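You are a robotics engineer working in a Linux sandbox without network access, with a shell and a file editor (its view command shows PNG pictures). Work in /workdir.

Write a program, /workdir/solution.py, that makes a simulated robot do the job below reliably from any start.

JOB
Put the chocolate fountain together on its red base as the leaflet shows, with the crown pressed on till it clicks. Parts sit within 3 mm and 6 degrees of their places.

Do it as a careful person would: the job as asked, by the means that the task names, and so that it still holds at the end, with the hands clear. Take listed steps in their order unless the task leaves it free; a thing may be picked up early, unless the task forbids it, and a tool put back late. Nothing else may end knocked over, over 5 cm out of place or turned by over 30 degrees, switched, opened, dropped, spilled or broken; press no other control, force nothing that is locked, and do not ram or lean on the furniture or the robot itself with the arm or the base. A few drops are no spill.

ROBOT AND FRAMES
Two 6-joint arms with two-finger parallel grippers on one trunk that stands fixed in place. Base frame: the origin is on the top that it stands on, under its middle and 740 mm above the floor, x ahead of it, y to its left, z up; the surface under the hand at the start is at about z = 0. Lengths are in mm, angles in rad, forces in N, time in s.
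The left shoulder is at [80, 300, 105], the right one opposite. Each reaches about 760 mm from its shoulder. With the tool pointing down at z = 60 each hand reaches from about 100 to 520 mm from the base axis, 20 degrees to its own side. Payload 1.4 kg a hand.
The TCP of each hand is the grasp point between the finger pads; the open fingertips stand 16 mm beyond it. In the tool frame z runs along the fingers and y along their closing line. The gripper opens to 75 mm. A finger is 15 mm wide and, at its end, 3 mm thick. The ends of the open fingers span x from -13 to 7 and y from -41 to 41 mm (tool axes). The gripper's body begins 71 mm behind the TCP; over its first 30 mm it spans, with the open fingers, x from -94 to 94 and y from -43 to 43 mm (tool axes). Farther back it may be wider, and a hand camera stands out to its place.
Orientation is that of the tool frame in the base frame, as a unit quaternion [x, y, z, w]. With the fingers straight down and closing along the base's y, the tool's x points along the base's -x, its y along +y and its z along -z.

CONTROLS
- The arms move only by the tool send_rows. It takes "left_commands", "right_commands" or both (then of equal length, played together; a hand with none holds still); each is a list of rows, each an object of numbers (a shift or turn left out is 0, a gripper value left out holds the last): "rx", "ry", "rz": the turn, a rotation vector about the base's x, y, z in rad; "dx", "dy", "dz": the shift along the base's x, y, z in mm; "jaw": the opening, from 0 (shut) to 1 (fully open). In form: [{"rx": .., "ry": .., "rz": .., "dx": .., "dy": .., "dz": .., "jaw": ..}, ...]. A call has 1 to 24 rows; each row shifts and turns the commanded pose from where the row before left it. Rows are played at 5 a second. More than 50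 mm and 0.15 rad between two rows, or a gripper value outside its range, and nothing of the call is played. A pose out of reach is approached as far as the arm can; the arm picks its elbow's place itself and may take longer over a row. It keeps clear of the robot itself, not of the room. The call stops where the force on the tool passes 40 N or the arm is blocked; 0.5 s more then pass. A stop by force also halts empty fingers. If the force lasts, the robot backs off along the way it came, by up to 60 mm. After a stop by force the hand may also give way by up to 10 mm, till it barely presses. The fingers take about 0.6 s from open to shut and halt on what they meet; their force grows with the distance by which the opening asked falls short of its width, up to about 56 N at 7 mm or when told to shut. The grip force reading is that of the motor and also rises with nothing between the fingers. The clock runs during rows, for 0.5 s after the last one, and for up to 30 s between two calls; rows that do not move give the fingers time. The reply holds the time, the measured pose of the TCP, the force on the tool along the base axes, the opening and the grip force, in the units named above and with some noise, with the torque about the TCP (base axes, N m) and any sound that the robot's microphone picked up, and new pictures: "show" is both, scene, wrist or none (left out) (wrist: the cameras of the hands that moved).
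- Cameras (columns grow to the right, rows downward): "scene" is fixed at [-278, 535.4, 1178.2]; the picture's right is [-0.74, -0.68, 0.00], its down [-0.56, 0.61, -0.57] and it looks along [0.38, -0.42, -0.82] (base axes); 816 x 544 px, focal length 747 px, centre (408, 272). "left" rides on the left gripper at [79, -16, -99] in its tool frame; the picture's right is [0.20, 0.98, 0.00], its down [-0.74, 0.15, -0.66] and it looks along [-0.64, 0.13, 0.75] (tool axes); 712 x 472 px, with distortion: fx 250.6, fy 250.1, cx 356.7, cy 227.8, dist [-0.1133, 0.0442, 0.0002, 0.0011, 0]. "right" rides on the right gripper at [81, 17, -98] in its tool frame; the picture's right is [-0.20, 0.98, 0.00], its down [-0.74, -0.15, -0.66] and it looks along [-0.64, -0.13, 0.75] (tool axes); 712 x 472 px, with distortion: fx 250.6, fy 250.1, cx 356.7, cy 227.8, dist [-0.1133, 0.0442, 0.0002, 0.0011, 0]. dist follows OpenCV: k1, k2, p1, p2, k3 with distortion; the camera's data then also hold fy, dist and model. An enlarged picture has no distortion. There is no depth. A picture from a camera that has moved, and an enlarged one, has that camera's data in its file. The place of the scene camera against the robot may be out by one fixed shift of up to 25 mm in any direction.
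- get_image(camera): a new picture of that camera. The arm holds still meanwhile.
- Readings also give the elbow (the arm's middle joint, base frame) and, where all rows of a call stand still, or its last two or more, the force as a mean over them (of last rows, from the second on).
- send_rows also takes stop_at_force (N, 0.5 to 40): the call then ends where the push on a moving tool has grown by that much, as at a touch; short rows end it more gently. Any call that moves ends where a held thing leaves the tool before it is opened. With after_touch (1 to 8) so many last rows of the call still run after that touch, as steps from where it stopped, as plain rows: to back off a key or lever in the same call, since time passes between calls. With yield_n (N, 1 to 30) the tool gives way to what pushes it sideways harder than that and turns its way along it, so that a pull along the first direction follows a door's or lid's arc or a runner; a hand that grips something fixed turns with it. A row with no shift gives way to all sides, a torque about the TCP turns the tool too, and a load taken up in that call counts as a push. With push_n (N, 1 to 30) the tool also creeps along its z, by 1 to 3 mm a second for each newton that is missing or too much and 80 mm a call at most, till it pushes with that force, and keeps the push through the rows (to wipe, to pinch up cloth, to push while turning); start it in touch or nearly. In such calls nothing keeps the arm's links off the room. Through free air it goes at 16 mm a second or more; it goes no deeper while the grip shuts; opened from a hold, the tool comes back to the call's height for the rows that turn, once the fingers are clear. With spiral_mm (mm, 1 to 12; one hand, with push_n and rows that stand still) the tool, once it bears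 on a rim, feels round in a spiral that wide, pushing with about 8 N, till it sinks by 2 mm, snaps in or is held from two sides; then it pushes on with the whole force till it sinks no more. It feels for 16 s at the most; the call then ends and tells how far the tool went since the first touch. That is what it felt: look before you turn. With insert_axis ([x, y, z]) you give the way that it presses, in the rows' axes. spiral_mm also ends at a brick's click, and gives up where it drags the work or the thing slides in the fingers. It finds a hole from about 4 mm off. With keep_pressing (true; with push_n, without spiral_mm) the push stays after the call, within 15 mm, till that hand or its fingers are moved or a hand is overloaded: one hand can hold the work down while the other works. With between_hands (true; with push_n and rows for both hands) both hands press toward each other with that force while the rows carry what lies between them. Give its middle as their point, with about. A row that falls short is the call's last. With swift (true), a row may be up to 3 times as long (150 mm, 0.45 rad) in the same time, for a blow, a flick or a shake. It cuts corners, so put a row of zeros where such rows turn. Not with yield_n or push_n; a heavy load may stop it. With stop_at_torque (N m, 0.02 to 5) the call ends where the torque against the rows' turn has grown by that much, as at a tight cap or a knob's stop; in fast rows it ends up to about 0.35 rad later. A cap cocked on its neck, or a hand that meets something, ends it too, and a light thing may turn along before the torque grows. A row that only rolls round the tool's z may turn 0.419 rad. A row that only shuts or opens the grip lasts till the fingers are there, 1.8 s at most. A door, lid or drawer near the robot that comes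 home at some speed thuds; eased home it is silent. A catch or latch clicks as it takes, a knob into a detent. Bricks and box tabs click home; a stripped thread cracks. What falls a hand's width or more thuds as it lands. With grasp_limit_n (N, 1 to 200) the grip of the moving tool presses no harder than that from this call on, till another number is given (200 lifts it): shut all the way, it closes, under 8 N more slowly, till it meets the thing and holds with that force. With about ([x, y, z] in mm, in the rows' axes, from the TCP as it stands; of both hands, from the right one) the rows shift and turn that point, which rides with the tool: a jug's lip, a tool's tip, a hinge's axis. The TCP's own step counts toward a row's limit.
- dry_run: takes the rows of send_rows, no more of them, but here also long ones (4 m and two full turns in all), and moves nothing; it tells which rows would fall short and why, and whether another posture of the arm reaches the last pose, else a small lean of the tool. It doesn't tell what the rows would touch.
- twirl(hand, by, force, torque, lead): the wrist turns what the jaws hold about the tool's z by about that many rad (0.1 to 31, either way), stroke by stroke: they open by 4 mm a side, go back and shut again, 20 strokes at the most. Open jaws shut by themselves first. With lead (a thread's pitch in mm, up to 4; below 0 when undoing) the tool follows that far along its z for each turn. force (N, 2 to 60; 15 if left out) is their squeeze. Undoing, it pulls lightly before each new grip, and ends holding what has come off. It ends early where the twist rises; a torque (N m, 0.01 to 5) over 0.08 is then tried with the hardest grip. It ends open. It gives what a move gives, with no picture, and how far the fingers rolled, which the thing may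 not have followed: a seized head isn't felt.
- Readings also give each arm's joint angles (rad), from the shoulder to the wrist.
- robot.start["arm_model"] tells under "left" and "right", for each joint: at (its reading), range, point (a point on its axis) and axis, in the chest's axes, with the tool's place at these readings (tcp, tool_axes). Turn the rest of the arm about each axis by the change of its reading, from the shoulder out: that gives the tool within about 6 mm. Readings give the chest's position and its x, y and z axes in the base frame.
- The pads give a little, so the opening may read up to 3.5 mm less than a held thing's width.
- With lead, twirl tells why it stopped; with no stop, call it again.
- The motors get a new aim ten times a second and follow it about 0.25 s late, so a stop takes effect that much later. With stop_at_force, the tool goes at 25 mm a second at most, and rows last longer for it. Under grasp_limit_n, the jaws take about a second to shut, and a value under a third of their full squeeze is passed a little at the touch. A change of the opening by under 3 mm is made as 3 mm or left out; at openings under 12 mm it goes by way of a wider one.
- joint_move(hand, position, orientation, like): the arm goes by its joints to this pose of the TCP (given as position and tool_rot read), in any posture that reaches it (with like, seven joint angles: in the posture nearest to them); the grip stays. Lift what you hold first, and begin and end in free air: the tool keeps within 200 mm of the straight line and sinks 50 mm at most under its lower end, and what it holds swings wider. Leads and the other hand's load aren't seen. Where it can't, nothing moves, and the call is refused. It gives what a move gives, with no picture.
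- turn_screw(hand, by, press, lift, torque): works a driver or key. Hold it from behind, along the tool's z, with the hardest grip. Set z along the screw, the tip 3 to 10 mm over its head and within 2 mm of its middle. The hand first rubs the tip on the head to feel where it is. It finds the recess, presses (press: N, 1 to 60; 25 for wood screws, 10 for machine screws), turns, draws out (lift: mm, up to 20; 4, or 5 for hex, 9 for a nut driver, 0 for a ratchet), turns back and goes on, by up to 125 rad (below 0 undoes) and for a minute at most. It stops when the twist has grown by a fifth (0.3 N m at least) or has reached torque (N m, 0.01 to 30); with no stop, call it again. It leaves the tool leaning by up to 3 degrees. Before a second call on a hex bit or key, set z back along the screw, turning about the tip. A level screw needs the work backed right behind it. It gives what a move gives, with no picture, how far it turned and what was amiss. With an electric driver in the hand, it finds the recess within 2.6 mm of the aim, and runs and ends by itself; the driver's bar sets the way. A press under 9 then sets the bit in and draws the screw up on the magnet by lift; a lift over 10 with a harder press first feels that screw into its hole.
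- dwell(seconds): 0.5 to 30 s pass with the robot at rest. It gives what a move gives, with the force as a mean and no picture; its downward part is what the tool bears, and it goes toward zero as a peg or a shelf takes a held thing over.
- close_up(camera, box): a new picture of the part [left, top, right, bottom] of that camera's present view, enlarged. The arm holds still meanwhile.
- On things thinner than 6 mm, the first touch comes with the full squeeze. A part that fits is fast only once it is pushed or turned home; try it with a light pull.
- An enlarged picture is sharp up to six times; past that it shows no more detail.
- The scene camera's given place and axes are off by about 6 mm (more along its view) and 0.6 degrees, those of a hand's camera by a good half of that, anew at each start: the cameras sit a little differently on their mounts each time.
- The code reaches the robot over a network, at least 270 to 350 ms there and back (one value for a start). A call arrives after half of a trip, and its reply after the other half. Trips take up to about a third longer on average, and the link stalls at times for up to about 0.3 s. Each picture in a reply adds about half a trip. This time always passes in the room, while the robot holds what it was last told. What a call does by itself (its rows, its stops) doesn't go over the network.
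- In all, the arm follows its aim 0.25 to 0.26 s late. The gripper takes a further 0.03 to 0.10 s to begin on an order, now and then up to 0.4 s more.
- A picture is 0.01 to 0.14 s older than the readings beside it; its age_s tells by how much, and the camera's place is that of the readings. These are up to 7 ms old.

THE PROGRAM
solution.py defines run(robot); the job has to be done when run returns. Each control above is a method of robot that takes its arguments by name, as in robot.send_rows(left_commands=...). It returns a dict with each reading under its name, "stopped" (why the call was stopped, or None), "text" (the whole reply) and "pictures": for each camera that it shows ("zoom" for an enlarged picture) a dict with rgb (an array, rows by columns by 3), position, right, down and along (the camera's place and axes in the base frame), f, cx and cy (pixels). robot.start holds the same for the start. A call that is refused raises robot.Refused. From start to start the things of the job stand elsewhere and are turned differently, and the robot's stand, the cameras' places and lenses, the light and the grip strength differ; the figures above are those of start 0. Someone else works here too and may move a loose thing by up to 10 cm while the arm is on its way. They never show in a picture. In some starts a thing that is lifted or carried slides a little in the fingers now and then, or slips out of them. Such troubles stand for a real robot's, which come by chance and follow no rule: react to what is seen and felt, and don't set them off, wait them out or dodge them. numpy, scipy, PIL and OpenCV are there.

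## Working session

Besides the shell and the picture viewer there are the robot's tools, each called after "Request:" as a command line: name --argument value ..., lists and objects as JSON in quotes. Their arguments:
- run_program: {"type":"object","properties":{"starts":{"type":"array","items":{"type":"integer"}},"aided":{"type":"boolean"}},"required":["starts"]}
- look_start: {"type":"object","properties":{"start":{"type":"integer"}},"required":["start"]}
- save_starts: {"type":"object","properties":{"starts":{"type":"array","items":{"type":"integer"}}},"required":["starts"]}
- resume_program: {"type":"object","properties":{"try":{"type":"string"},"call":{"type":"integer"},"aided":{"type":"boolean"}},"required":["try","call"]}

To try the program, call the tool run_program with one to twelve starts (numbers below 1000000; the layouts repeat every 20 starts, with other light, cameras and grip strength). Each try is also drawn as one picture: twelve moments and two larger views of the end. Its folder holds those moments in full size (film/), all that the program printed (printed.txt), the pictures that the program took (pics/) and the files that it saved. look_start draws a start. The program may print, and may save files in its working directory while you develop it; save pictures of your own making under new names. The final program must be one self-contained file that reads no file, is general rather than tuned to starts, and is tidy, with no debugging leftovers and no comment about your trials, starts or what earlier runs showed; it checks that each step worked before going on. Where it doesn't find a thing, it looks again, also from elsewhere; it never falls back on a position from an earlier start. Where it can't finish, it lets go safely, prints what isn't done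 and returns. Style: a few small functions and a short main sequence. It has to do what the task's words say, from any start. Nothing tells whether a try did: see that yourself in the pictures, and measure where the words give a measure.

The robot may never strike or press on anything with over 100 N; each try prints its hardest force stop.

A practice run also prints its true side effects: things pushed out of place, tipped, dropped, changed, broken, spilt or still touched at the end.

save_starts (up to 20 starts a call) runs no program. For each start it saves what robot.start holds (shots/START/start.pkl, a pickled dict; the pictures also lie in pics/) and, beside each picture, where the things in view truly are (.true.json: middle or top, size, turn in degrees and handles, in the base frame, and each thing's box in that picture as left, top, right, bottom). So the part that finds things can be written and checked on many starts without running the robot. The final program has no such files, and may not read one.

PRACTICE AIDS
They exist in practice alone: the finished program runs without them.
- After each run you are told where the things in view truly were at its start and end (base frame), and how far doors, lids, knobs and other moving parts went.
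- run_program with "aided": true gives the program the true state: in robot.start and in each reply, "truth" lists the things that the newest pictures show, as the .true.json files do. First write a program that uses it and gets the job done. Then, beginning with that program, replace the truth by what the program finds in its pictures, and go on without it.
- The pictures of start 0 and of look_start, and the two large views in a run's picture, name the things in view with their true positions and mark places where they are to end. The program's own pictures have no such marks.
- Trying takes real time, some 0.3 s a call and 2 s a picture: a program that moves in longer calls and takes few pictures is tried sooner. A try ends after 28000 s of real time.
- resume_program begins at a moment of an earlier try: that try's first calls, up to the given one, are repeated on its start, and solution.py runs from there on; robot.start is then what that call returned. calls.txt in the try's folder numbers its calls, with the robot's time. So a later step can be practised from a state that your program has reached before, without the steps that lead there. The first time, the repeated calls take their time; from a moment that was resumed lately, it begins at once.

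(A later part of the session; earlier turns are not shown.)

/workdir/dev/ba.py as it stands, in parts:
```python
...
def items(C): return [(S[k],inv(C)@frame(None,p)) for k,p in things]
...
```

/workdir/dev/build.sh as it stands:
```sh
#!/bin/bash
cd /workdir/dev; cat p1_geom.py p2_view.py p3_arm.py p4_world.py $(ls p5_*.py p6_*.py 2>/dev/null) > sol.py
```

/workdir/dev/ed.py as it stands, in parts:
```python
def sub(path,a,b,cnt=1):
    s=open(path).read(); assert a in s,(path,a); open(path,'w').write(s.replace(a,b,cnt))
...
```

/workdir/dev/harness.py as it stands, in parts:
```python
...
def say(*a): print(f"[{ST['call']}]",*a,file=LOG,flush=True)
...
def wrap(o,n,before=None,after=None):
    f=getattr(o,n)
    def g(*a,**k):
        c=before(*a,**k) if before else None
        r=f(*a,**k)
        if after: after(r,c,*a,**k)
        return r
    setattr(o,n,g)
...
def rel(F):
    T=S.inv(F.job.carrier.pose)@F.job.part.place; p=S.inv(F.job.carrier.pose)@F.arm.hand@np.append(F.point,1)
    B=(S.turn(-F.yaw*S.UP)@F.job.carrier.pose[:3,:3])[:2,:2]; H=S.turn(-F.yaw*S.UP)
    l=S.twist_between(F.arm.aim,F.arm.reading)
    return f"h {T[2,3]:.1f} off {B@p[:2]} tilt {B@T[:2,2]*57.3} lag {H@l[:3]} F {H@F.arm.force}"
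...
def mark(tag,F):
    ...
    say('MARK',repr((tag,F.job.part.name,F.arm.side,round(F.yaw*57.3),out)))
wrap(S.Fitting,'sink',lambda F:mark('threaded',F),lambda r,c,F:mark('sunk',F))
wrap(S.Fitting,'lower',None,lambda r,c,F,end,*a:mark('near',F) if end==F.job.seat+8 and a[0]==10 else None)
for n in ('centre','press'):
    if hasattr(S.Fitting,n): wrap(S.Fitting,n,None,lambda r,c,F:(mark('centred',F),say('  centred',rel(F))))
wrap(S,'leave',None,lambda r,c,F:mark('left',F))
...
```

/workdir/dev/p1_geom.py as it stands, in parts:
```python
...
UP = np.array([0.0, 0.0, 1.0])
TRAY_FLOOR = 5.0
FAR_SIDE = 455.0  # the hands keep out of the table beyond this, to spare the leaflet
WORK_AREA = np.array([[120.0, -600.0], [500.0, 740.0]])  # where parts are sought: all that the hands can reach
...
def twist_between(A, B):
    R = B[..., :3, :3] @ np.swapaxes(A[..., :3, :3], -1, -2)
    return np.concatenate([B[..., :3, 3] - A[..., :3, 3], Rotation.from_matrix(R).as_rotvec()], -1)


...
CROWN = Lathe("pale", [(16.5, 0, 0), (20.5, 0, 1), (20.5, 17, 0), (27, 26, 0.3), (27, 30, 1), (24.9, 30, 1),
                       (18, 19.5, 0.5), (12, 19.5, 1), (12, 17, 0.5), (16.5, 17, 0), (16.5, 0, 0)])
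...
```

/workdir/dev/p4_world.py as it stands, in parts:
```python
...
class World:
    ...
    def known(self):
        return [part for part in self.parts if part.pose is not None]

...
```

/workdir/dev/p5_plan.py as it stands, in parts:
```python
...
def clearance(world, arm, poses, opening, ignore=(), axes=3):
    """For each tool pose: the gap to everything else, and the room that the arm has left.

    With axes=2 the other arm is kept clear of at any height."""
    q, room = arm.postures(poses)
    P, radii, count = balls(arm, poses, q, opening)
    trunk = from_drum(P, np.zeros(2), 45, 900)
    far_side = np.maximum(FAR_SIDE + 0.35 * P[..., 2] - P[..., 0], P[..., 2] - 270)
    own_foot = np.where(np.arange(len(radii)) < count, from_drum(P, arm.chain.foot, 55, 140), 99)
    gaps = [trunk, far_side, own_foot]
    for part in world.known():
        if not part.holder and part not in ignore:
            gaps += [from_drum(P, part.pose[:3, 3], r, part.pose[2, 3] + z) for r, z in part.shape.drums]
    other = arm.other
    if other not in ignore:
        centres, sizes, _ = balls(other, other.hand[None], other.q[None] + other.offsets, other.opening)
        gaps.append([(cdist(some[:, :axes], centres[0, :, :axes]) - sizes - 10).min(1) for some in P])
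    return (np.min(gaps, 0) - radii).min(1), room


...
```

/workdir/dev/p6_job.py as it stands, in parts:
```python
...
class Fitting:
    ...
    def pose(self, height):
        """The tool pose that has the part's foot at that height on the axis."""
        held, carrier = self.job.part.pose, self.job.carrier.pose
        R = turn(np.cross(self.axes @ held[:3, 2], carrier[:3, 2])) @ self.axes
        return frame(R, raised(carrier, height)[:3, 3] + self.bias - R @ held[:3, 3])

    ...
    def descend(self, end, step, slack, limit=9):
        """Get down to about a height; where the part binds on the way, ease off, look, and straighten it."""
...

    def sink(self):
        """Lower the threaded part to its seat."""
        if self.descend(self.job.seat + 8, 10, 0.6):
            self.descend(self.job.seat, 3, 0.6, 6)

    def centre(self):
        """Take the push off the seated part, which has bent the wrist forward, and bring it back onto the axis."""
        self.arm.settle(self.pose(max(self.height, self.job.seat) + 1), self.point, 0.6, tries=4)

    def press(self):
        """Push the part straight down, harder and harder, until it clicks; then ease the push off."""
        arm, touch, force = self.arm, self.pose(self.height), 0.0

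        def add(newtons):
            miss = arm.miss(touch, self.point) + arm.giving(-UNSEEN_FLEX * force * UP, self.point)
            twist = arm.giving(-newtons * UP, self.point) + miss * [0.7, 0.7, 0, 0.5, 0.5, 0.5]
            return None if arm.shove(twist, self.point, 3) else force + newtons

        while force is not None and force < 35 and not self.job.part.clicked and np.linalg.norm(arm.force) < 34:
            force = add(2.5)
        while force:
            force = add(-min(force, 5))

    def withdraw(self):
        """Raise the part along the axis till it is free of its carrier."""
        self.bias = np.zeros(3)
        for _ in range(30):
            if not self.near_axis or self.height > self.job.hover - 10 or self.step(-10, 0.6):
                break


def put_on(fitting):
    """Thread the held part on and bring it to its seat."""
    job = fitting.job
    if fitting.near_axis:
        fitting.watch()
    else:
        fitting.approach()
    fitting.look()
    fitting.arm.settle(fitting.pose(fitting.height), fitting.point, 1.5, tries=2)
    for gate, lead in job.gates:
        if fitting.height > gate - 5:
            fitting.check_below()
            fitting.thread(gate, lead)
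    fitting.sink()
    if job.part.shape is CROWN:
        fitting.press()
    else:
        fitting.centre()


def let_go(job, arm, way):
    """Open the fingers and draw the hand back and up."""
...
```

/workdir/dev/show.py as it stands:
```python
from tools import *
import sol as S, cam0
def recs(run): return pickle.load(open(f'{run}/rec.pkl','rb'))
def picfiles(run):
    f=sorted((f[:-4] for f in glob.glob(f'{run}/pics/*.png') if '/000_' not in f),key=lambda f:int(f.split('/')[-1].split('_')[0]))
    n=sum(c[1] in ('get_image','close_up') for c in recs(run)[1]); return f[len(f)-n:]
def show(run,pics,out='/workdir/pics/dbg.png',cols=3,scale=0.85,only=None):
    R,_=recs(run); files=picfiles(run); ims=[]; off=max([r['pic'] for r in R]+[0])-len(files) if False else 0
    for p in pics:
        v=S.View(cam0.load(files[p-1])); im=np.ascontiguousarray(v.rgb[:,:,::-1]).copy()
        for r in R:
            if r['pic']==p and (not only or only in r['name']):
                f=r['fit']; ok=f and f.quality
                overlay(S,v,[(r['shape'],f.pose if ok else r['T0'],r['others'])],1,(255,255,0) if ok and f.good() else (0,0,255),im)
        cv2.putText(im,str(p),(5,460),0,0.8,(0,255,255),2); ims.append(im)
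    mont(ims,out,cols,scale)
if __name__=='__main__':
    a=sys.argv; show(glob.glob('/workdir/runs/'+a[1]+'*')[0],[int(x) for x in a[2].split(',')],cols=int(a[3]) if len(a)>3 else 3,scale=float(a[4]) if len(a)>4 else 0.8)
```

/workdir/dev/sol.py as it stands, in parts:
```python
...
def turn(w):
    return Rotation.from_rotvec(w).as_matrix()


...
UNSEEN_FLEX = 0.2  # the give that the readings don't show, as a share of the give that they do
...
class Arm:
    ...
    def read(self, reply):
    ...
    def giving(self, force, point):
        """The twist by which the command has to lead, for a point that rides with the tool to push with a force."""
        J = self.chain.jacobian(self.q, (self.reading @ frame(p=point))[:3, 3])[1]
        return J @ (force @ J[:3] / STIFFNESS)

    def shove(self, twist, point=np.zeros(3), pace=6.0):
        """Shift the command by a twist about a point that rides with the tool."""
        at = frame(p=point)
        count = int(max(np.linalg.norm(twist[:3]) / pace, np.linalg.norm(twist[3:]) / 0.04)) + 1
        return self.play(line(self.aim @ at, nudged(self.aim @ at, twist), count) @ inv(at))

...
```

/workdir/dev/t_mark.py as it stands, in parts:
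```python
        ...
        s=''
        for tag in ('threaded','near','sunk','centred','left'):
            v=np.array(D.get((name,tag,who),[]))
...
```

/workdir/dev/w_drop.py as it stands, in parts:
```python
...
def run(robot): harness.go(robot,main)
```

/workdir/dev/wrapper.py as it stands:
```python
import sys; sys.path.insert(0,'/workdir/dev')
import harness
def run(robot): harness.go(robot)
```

```bash
cd /workdir; for s in 820 821 822 823 824 825 826 828 830 831; do echo $s; grep -E "DROP|LIES" runs/029_start$s/log.txt | cut -d' ' -f3- | paste - - | cut -c1-130; done; grep -E "FOUND|FORGET|PRINT|plan" runs/029_start822/log.txt | tail -22 | cut -c1-140
```

```text
820
DROP basin [292.1 109.7  86. ]	LIES [([291.0, 124.0, 29.0], 5)]
DROP large tier [ 232.3 -338.9   98.9]	LIES [([271.0, -350.0, 22.0], 0)]
DROP middle tier [ 314.6 -222.7   80.5]	LIES [([320.0, -219.0, 22.0], 0)]
DROP small tier [368.3 261.8  62.2]	LIES [([359.0, 265.0, 22.0], 0)]
821
DROP basin [305.2 143.   65.7]	LIES [([295.0, 147.0, 24.0], 0)]
DROP large tier [ 256.3 -373.7   81.8]	LIES [([243.0, -375.0, 27.0], 4)]
DROP middle tier [ 306.1 -200.5   58. ]	LIES [([292.0, -208.0, 27.0], 6)]
DROP small tier [344.9 305.   73.8]	LIES [([327.0, 302.0, 22.0], 0)]
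822
DROP basin [330.4 378.5  74.6]	LIES [([325.0, 383.0, 29.0], 5)]
DROP large tier [280.1 -86.3  48.8]	LIES [([278.0, -99.0, 22.0], 0)]
DROP middle tier [221.3   3.2  73.3]	LIES [([233.0, 4.0, 22.0], 0)]
DROP small tier [321.5 641.5 103.8]	LIES [([328.0, 559.0, 22.0], 180)]
823
DROP basin [324.6 163.1  68.4]	LIES [([333.0, 165.0, 29.0], 5)]
DROP large tier [ 238.1 -358.7   84.3]	LIES [([252.0, -353.0, 22.0], 0)]
DROP middle tier [ 299.9 -247.3   82.4]	LIES [([310.0, -248.0, 22.0], 0)]
DROP small tier [353.8 330.1  77.5]	LIES [([360.0, 332.0, 22.0], 0)]
824
DROP basin [309.7 151.7  78.4]	LIES [([290.0, 157.0, 24.0], 0)]
DROP large tier [ 281.4 -355.2   99.5]	LIES [([264.0, -355.0, 22.0], 0)]
DROP middle tier [ 316.8 -309.3   79.8]	LIES [([298.0, -303.0, 22.0], 0)]
DROP small tier [317.2 346.7  71. ]	LIES [([304.0, 347.0, 37.0], 26)]
825
DROP basin [377.8 283.8  80.2]	LIES [([379.0, 290.0, 33.0], 0)]
DROP large tier [ 280.7 -157.4   64.8]	LIES [([293.0, -154.0, 22.0], 0)]
DROP middle tier [194.7 -47.5  61.2]	LIES [([229.0, -47.0, 27.0], 6)]
DROP small tier [385.1 504.3  55.9]	LIES [([393.0, 508.0, 28.0], 9)]
826
DROP basin [298.4 160.5  52.7]	LIES [([301.0, 165.0, 24.0], 0)]
DROP large tier [ 238.9 -351.9   96.1]	LIES [([242.0, -350.0, 22.0], 0)]
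DROP middle tier [ 237.8 -185.9   78.4]	LIES [([236.0, -197.0, 28.0], 7)]
DROP small tier [425.2 324.3  69. ]	LIES [([328.0, 341.0, 22.0], 180)]
828
DROP basin [316.9 293.9  87. ]	LIES [([313.0, 293.0, 29.0], 5)]
DROP large tier [ 240.9 -203.7   56.9]	LIES [([240.0, -207.0, 27.0], 5)]
DROP middle tier [243.9 -36.4  96.1]	LIES [([253.0, -71.0, 22.0], 0)]
DROP small tier [424.7 434.9  61.3]	LIES [([313.0, 426.0, 22.0], 180)]
830
DROP basin [280.8 195.9  53.4]	LIES [([285.0, 193.0, 24.0], 0)]
DROP large tier [ 294.9 -450.1   66.9]	LIES [([291.0, -438.0, 27.0], 5)]
DROP middle tier [ 274.5 -193.7   57.6]	LIES [([270.0, -202.0, 27.0], 7)]
DROP small tier [426.5 379.5  95. ]	LIES [([477.0, 380.0, 17.0], 0)]
831
DROP basin [276.2  98.1  77. ]	LIES [([279.0, 126.0, 29.0], 5)]
DROP large tier [ 328.3 -388.5   69.4]	LIES [([342.0, -382.0, 41.0], 21)]
[549] plan middle tier left [ 37.  -59.1  -2.9] [237.4   3.7   5.5]
[628] plan second sleeve left [ 41.  -56.7 -32.4] [ 381.2 -188.8    4.6]
[707] plan small tier left [ 37.   43.7 -12.4] [369.4 595.1   5.7]
[729] PRINT DROP small tier [321.5 641.5 103.8]
[731] PRINT LIES [([328.0, 559.0, 22.0], 180)]
[731] PRINT test drop
[733] FORGET small tier [309.9 629.3 183. ]
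[840] PRINT the small tier is not to be found
[951] PRINT the small tier is not to be found
[1059] FOUND small tier [405.3  23.3  30. ] [31.4  0.6]
[1059] plan small tier left [ 37.    1.3 -42.3] [405.3  23.3  30. ]
[1069] FORGET small tier [405.3  23.3  30. ]
[1070] PRINT the small tier is not where it was
[1147] FOUND small tier [410.8  50.5  26. ] [32.2  0.3]
[1147] plan small tier left [34.  -5.4  7.7] [410.8  50.5  26. ]
[1151] FORGET small tier [410.9  50.6  26. ]
[1152] PRINT the small tier is not where it was
[1229] FOUND small tier [418.2  35.6  20.8] [31.4  1.2]
[1229] plan small tier left [ 34.    3.6 -52.4] [418.2  35.6  20.8]
[1233] FORGET small tier [418.6  35.9  21. ]
[1234] PRINT the small tier is not where it was
[1238] PRINT Not in place: small tier, crown
```

```bash
cd /workdir; sed -n '/DROP small/,/not where/p' runs/029_start820/log.txt | grep -E "small|FOUND" | cut -c1-175 | tail -12; echo; sed -n '/DROP basin/,/not where/p' runs/029_start824/log.txt | grep -E "basin|FOUND" | cut -c1-175 | tail -12; echo; sed -n '/plan second/,/does not get/p' runs/029_start828/log.txt | cut -c1-175 | head -24; python3 - <<'E'
import sys; sys.path.insert(0,'/workdir/dev')
from show import *
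R,C=recs('/workdir/runs/029_start828')
for c in C[636:657]:
    if c[1]=='send_rows':
        k=[x for x in c[2] if 'commands' in x][0]; s=k.split('_')[0]
        print(c[0],s,np.round([sum(r[a] for r in c[2][k]) for a in('dx','dy','dz')],1),c[3][s+'_position'],c[3][s+'_wrist_force'],c[3]['stopped'])
E
```

```text
[764]     fit p156 l small tier q0.46 n43 t0.63 s0 sh1.00 ok d [-0.5  1.3  0.7  1.   2.7  0. ] sd [10.1  9.9  5.5] at [362.4 260.    5.7]
[764]     fit p156 l small tier q0.15 n9 t0.80 s0 sh1.00 BAD d [-2.7  2.6  1.9  0.7 -0.   0. ] sd [10.2 10.4  5.6] at [495.9 -18.    6.9]
[764]     fit p156 l small tier q0.19 n10 t1.00 s2 sh0.74 BAD d [ 9.   0.7  1.6  1.3 -7.4 -0. ] sd [10.2 10.2  5.5] at [508.  186.3   6.6]
[765]     fit p157 l small tier q0.57 n237 t0.56 s0 sh1.00 ok d [ 2.5 -0.1 -1.7 -1.2 -2.9 -0. ] sd [10.1  9.9  5.5] at [364.9 260.3   4. ]
[765]     fit p157 l small tier q0.57 n237 t0.55 s0 sh1.00 ok d [ 0. -0. -0. -0. -0.  0.] sd [10.1  9.9  5.5] at [364.9 260.3   4. ]
[765] FOUND small tier [364.9 260.3   4. ] [-0.3  0.2]
[765] plan small tier left [ 37.    2.6 -36.8] [364.9 260.3   4. ]
[769]     fit p158 l small tier q0.29 n45 t0.65 s0 sh0.91 BAD d [ 1.2  0.1  0.7 -0.1 -0.3  0. ] sd [3.6 2.9 3.6] at [366.1 260.6   4.7]
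[769]     fit p158 l small tier q0.30 n45 t0.67 s1 sh0.92 BAD d [ 1.2  0.8 -0.8 -0.1 -0.2  0.1] sd [2.6 2.  2.3] at [366.  261.2   2.9]
[769]     fit p158 l small tier q0.27 n42 t0.68 s0 sh0.92 BAD d [ 0.2  1.   0.2  0.1  0.2 -0. ] sd [10.3 10.2  2.5] at [365.  261.3   4. ]
[769] FORGET small tier [365.  260.3   3.7]
[770] PRINT the small tier is not where it was

[65]     fit p20 l basin q0.45 n95 t0.92 s0 sh0.78 ok d [ 0.4  1.4  2.3  0.  -0.7  0. ] sd [10.4 10.3  5.5] at [307.  158.1   7.3]
[65]     fit p20 l basin q0.12 n18 t0.59 s13 sh0.83 BAD d [ 29.5   0.2   8.5   1.  -10.9  -0.4] sd [11.4 10.7  5.6] at [527.9 591.9  13.5]
[65]     fit p20 l basin q0.46 n97 t0.92 s11 sh0.78 ok d [29.9 16.5  2.4  0.1 -0.7 -0. ] sd [10.3 10.3  5.5] at [306.8 158.1   7.4]
[66]     fit p21 l basin q0.42 n174 t0.75 s0 sh0.81 ok d [ 0.6  0.1  0.2 -0.1  0.3 -0. ] sd [10.4 10.3  5.5] at [307.4 158.3   7.5]
[66]     fit p21 l basin q0.44 n180 t0.76 s0 sh0.82 ok d [ 0.  0.  0.  0.  0. -0.] sd [10.4 10.3  5.5] at [307.4 158.4   7.6]
[66] FOUND basin [307.4 158.3   7.6] [-0.3 -0. ]
[66] plan basin left [ 42.  -49.8 -34.6] [307.4 158.3   7.6]
[71]     fit p22 l basin q0.06 n29 t0.57 s3 sh1.00 BAD d [ 4.2  0.1  3.7  0.2 -0.6 -0.1] sd [3.5 2.8 3.3] at [310.5 155.6  11.3]
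[71]     fit p22 l basin q0.05 n26 t0.55 s1 sh1.00 BAD d [-1.4 -1.3  1.1 -0.  -0.   0.1] sd [2.7 1.9 2.2] at [305.4 158.7   8.8]
[71]     fit p22 l basin q0.07 n32 t0.61 s3 sh1.00 BAD d [16.3  2.5 -1.8 -0.1  0.2 -0. ] sd [10.4 10.2  2.4] at [321.1 149.5   5.9]
[71] FORGET basin [307.3 158.7   7.7]
[72] PRINT the basin is not where it was

[634] plan second sleeve right [41.  15.4 60.1] [ 379.1 -211.9    4.6]
[636]   travelled left [240.2 426.2 290. ] miss [0.4 3.2 1.5]
[637]   jaws right (66,) -> 66.0 0.0
[639]   travelled right [ 354.7 -218.6  111. ] miss [-0.1  1.   0.7]
[641]     fit p138 r second sleeve q0.72 n76 t1.00 s0 sh1.00 ok d [-0.8 -0.4 -0.6 -0.1  0.1 -0. ] sd [3.4 3.1 2.9] at [ 378.4 -212.4    3.9]
[644]     fit p139 r second sleeve q0.61 n258 t0.94 s4 sh1.00 ok d [-0.4 -1.2  0.8  0.1  0.4 -0. ] sd [2.2 1.6 1.3] at [ 378.7 -213.2    5.4]
[647]     fit p140 r second sleeve q0.78 n351 t0.92 s1 sh1.00 ok d [-1.2  0.4  0.7  0.  -0.1 -0. ] sd [2.1 1.6 1. ] at [ 378.3 -212.7    5.3]
[655]   jaws right (66,) -> 66.0 0.0
[656] PRINT the hand does not get to the second sleeve
[656] plan second sleeve left [ 41.  -58.1 -39.9] [ 378.7 -212.8    4.6]
[658]   travelled right [ 240.2 -426.2  290. ] miss [3.  0.2 1.1]
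[659]   jaws left (66,) -> 65.6 0.0
[665]   travelled left [ 365.3 -191.2  111. ] miss [-0.8  0.9  4.4]
[667]     fit p141 l second sleeve q0.75 n78 t1.00 s0 sh1.00 ok d [-0.9 -0.7  1.3 -0.1 -0.2 -0.1] sd [4.2 6.3 5.7] at [ 377.6 -212.5    5.9]
[670]     fit p142 l second sleeve q0.68 n294 t0.97 s5 sh1.00 ok d [-0.3 -1.   0.9  0.   0.5  0. ] sd [2.2 1.6 1.4] at [ 377.2 -212.6    5.5]
[674]     fit p143 l second sleeve q0.61 n264 t0.95 s2 sh1.00 ok d [-0.5 -0.5  0.3 -0.   0.3  0. ] sd [2.  1.6 0.9] at [ 377.4 -213.5    5. ]
[679]   jaws left (0,) -> 39.6 53.1
[679] TAKE second sleeve 39.6 [19.8 -0.4 23.9] [ 0.2 -0.1]
[682]     fit p144 l second sleeve* q0.74 n250 t0.96 s1 sh0.83 ok d [ 0.5  0.5  2.  -0.2  0.4 -0. ] sd [1.9 1.7 2.3] at [ 379.  -215.6   47.1]
[682]     fit p144 l second sleeve* q0.71 n239 t0.96 s0 sh0.83 ok d [ 0.5  0.5  2.1 -0.1 -0.  -0. ] sd [2.2 1.9 4.8] at [ 379.  -215.6   47.2]
[682]  HOLD 39.6 [18.1  0.1 22.9] [ 378.9 -215.6   47.1] [0.4 0.2]
[687]   travelled left [288.9 108.5 320.9] miss [ 0.6 -0.6 25.1]
[689]     fit p145 l second sleeve* q0.55 n220 t0.85 s1 sh0.84 ok d [-0.4  0.   0.6  0.1 -1.6  0. ] sd [1.5 0.7 2. ] at [293.8 104.7 317.8]
[689]     fit p145 l second sleeve* q0.62 n208 t0.85 s0 sh0.84 ok d [ 0.   0.  -0.2  0.1  0.7  0. ] sd [1.8 1.2 4.7] at [294.2 104.5 317. ]
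637 right [0. 0. 0.] [215.8, -6.2, 295.0] [0.3, 0.8, 0.1] None
639 right [ 136.1 -212.7 -182.3] [353.5, -218.0, 113.0] [-0.6, -0.1, 1.4] None
642 right [ 11.    1.9 -46.3] [363.2, -217.3, 67.1] [0.7, 0.6, 3.6] None
645 right [  9.2   2.  -29.7] [372.8, -214.3, 36.7] [-1.0, 0.1, 1.9] None
648 right [-0.8 -0.5  1.2] [373.2, -214.7, 36.9] [0.8, 0.3, -1.2] None
649 right [-1.  -0.1  0. ] [373.2, -214.9, 38.2] [2.5, 1.8, -0.6] None
650 right [-1. -0.  0.] [372.8, -215.4, 38.6] [2.9, 1.6, -1.3] None
651 right [-0.7  0.4  0. ] [372.7, -215.0, 39.3] [3.7, 0.1, -1.2] None
652 right [-0.7  0.1  0. ] [372.8, -214.3, 40.1] [2.4, 0.7, -0.9] None
653 right [-0.8 -0.5 -1.7] [369.4, -215.3, 36.5] [2.9, 0.0, -0.8] None
654 right [2.5 0.4 0. ] [369.4, -215.2, 34.3] [-3.6, -0.2, 0.9] None
655 right [2.6 0.3 3.7] [375.3, -214.5, 41.4] [-2.4, -0.8, -0.6] None
656 right [-20.5  -5.4  73.5] [355.1, -218.9, 114.5] [-1.9, -0.4, -1.8] None
```

```bash
cd /workdir/dev; cat > t_press.py <<'E'
from show import *
import re,sys
def story(run,verbose=True):
    R,C=recs(run); log=open(run+'/log.txt').read()
    m=re.findall(r"\[(\d+)\] MARK \('(\w+)', 'crown', '(\w+)', (-?\d+)",log)
    if not m: return
    side,yaw=m[0][2],np.radians(int(m[0][3])); at={x[1]:int(x[0]) for x in m}; H=S.turn(-yaw*S.UP); base=None; by={c[0]:c for c in C}
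    for c in C:
        for x in c[3].get('truth') or []:
            if x['name'].endswith(' base'): base=np.array(x['centre'])
    p0=None; out=[]
    for n in range(at['threaded'],at['left']+1):
        c=by[n]
        if c[1]!='send_rows': continue
        t={k:np.array(x['centre']) for x in c[3]['truth'] for k in('crown','tower','basin') if k in x['name'] and 'tray' not in x['name']}
        rows=c[2].get(side+'_commands'); 
        if not rows: continue
        d=H@[sum(r[a] for r in rows) for a in('dx','dy','dz')]; p=np.array(c[3][side+'_position']); p0=p if p0 is None else p0
        out.append(f"{n} {'/'.join(k for k,v in at.items() if v==n):8s} cmd {d.round(1)} read {(H@(p-p0)).round(1)} F {(H@c[3][side+'_wrist_force']).round(0)} crown {(H@(t['crown']-base)).round(0)} tower {(H@(t['tower']-base))[:2].round(0)} {c[3].get('heard') or ''}")
    print(run[-12:]); print('\n'.join(out))
np.set_printoptions(precision=1,suppress=True)
for r in sys.argv[1:]: story('/workdir/runs/'+r)
E
python3 t_press.py 027_start801 027_start806 027_start814
```

```text
027_start801
776          cmd [ 0. -0. -3.] read [0. 0. 0.] F [ 4. -1.  3.] crown [  0.  -1. 211.] tower [ 1. -1.] 
777          cmd [-0.  -0.  -1.6] read [ 0.4  1.2 -0.4] F [ 3. -0.  4.] crown [  1.  -1. 211.] tower [ 1. -1.] 
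778          cmd [-0.1 -0.3 -1.6] read [ 2.   0.7 -0.2] F [ 3. -1.  5.] crown [  3.  -1. 212.] tower [ 2. -1.] 
779          cmd [-0.9 -0.2 -1.7] read [ 1.7 -0.6 -0.5] F [ 1. -0.  6.] crown [  3.  -1. 212.] tower [ 2. -1.] 
780 sunk     cmd [-0.8  0.3 -1.6] read [ 2.7 -0.4 -0.5] F [-3. -0. -0.] crown [  4.  -0. 212.] tower [ 2. -0.] 
781          cmd [-8.9  0.3 -9. ] read [-0.1 -0.4 -1.7] F [-3.  1.  3.] crown [  1.  -1. 211.] tower [ 1. -1.] 
782          cmd [-7.9  0.3 -8.8] read [ 0.6  2.1 -3.1] F [-3. -1.  7.] crown [  2.  -1. 211.] tower [ 1. -1.] 
783          cmd [-9.3 -1.5 -8.8] read [ 1.3 -0.1 -4.6] F [-1.  1. 16.] crown [  4.  -1. 211.] tower [ 2. -1.] 
784          cmd [-10.7   0.   -8.8] read [-1.9  2.3 -8. ] F [-1. -1. 17.] crown [  1.  -1. 210.] tower [ 1. -1.] snap
785          cmd [10.6 -1.5 16.8] read [-1.3  0.7 -4.1] F [-0.  0.  3.] crown [  1.  -1. 210.] tower [ 1. -1.] 
786 centred  cmd [12.2 -0.4 17.1] read [-3.1 -0.8 -1.5] F [ 1.  0. -3.] crown [ -2.  -1. 210.] tower [-2. -1.] 
787          cmd [0. 0. 0.] read [-11.1  -0.2  -6.4] F [ 1. -1. -0.] crown [ -2.  -1. 210.] tower [-2. -1.] 
788          cmd [-48.7   3.9  11.9] read [-60.1   1.4   7.3] F [2. 0. 2.] crown [ -2.  -1. 210.] tower [-2. -1.] 
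027_start806
762          cmd [ 0.1  0.  -3. ] read [0. 0. 0.] F [5. 0. 3.] crown [  0.   0. 213.] tower [1. 1.] 
763          cmd [ 0.1 -0.  -2.9] read [-0.4 -0.  -1.3] F [4. 0. 4.] crown [  0.   0. 211.] tower [1. 1.] 
764          cmd [ 0.1 -0.  -1.6] read [ 0.3 -0.9 -1.6] F [3. 1. 5.] crown [  1.   1. 211.] tower [1. 1.] 
765          cmd [ 0.1  0.2 -1.6] read [ 1.8 -0.8 -1.9] F [ 3. -0.  7.] crown [  3.   1. 212.] tower [1. 0.] 
766 sunk     cmd [-0.5  0.3 -1.6] read [ 2.3  0.1 -1.7] F [-5.  0. -3.] crown [  3.   1. 212.] tower [1. 0.] 
767          cmd [-7.8 -0.4 -7.8] read [ 2.  -0.7 -3.3] F [-4.  1.  2.] crown [  3.   1. 211.] tower [1. 0.] 
768          cmd [-8.4  0.1 -7.7] read [ 1.5 -0.1 -3.9] F [-3. -0.  7.] crown [  3.   1. 211.] tower [1. 0.] 
769          cmd [-8.8 -0.4 -7.7] read [ 0.5  1.3 -5.5] F [-2. -1. 13.] crown [  3.   1. 211.] tower [1. 0.] 
770          cmd [-8.9 -1.5 -7.6] read [-1.2  0.7 -8.4] F [-1. -1. 17.] crown [  2.   1. 210.] tower [1. 0.] snap
771          cmd [ 9.8  0.2 14.9] read [-0.7 -0.4 -5.1] F [ 2.  0. 11.] crown [  1.   1. 210.] tower [1. 1.] 
772 centred  cmd [11.2  1.  14.5] read [-3.2 -0.8 -2.7] F [-0. -0.  0.] crown [ -2.   0. 210.] tower [-1.  1.] 
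773          cmd [0. 0. 0.] read [-8.9 -1.4 -6. ] F [-3.  1. -3.] crown [  1.   1. 210.] tower [1. 1.] 
774          cmd [-47.8   0.4  12.6] read [-55.3  -1.6   7. ] F [ 0.  0. -1.] crown [  1.   1. 210.] tower [1. 1.] 
027_start814
730          cmd [ 0.1  0.  -3. ] read [0. 0. 0.] F [ 4. -0.  4.] crown [  1.  -1. 213.] tower [ 1. -1.] 
731          cmd [ 0.1 -0.  -3. ] read [ 0.1  0.2 -2. ] F [ 2. -0.  1.] crown [  1.  -1. 211.] tower [ 1. -1.] 
732          cmd [ 0.1 -0.1 -1.6] read [ 0.6  1.1 -2.1] F [2. 1. 5.] crown [  2.  -0. 212.] tower [ 1. -1.] 
733          cmd [ 0.  -0.5 -1.6] read [ 2.   0.7 -2. ] F [2. 0. 6.] crown [  4.   0. 212.] tower [ 2. -0.] 
734          cmd [-0.5 -0.5 -1.6] read [ 3.5  0.7 -1.9] F [-4.  1. -2.] crown [  4.  -1. 212.] tower [ 2. -0.] 
735 sunk     cmd [-1.3 -0.5 -1.6] read [ 3.5 -0.3 -2.3] F [2. 0. 8.] crown [  4.  -1. 212.] tower [ 3. -1.] 
736          cmd [-8.8 -0.3 -8.4] read [ 1.3 -0.5 -4. ] F [-5. -1.  5.] crown [  2.  -0. 211.] tower [ 1. -1.] 
737          cmd [-8.  -0.1 -8.2] read [ 2.2 -0.3 -4.7] F [-2. -1.  9.] crown [  3.  -1. 211.] tower [ 2. -0.] 
738          cmd [-9.3 -0.3 -8.1] read [ 1.2 -0.4 -6.7] F [-3.  1. 13.] crown [  4.   0. 211.] tower [ 2. -0.] 
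739          cmd [-9.5 -0.3 -8. ] read [-1.7  0.6 -9.8] F [-1. -1. 17.] crown [  1.   0. 210.] tower [1. 0.] snap
740          cmd [10.5 -0.6 15.6] read [-1.3 -1.3 -5.7] F [-1.  0.  2.] crown [  1.  -1. 210.] tower [ 1. -1.] 
741 centred  cmd [12.   0.8 15.3] read [-3.5 -1.  -3.5] F [-1. -1. -2.] crown [ -3.  -1. 210.] tower [-2. -1.] 
742          cmd [0. 0. 0.] read [-10.7  -0.8  -7.6] F [-2.  0. -2.] crown [ -1.  -0. 210.] tower [-1. -0.] 
743          cmd [-49.8   0.6  13.6] read [-59.4  -2.2   5.8] F [3. 0. 3.] crown [ -1.  -0. 210.] tower [-1. -0.] 
```

```bash
cd /workdir/dev; python3 - <<'E'
from ed import sub
sub('p6_job.py','''    def sink(self):
        """Lower the threaded part to its seat."""
        if self.descend(self.job.seat + 8, 10, 0.6):
            self.descend(self.job.seat, 3, 0.6, 6)
''','''    def sink(self, end):
        """Lower the threaded part to a height, the last stretch gently."""
        if self.descend(self.job.seat + 8, 10, 0.6):
            self.descend(end, 3, 0.6, 6)
''')
s=open('p6_job.py').read()
a=s.index('    def press(self):'); b=s.index('    def withdraw(self):')
s=s[:a]+'''    def press(self):
        """Push the part straight down, harder and harder, until it clicks; then ease the push off."""
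        arm, start, touch = self.arm, self.arm.aim, self.pose(self.height)
        for force in np.arange(0, 35, 2.5):
            miss = arm.miss(touch, self.point) + arm.giving(-UNSEEN_FLEX * force * UP, self.point)
            twist = arm.giving(-2.5 * UP, self.point) + miss * [0.7, 0.7, 0, 0.5, 0.5, 0.5]
            if arm.shove(twist, self.point, 3):
                return
            if self.job.part.clicked or np.linalg.norm(arm.force) > 34:
                break
        arm.shove(twist_between(arm.aim, start), pace=3)

'''+s[b:]
open('p6_job.py','w').write(s)
sub('p6_job.py','''    fitting.sink()
    if job.part.shape is CROWN:
        fitting.press()
    else:
        fitting.centre()
''','''    if job.part.shape is CROWN:
        fitting.sink(job.seat + 3)
        fitting.press()
    else:
        fitting.sink(job.seat)
    fitting.centre()
''')
sub('p5_plan.py','''    far_side = np.maximum(FAR_SIDE + 0.35 * P[..., 2] - P[..., 0], P[..., 2] - 270)
''','''    edge = max([FAR_SIDE] + [part.pose[0, 3] + part.shape.radius for part in world.known() if part in ignore])
    far_side = np.maximum(edge + 0.35 * P[..., 2] - P[..., 0], P[..., 2] - 270)
''')
sub('p1_geom.py',"FAR_SIDE = 455.0  # the hands keep out of the table beyond this, to spare the leaflet","FAR_SIDE = 455.0  # to spare the leaflet, the hands go beyond this only to fetch a part")
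sub('harness.py',"wrap(S.Fitting,'sink',lambda F:mark('threaded',F),lambda r,c,F:mark('sunk',F))","wrap(S.Fitting,'sink',lambda F,e:mark('threaded',F),lambda r,c,F,e:mark('sunk',F))")
sub('harness.py',"lambda r,c,F:(mark('centred',F),say('  centred',rel(F))))","lambda r,c,F,n=n:(mark('centred' if n=='centre' else 'pressed',F),say('  '+n,rel(F))))")
sub('t_mark.py',"'sunk','centred'","'sunk','pressed','centred'")
E
bash build.sh; cp wrapper.py ../solution.py
```

```text
(no output)
```

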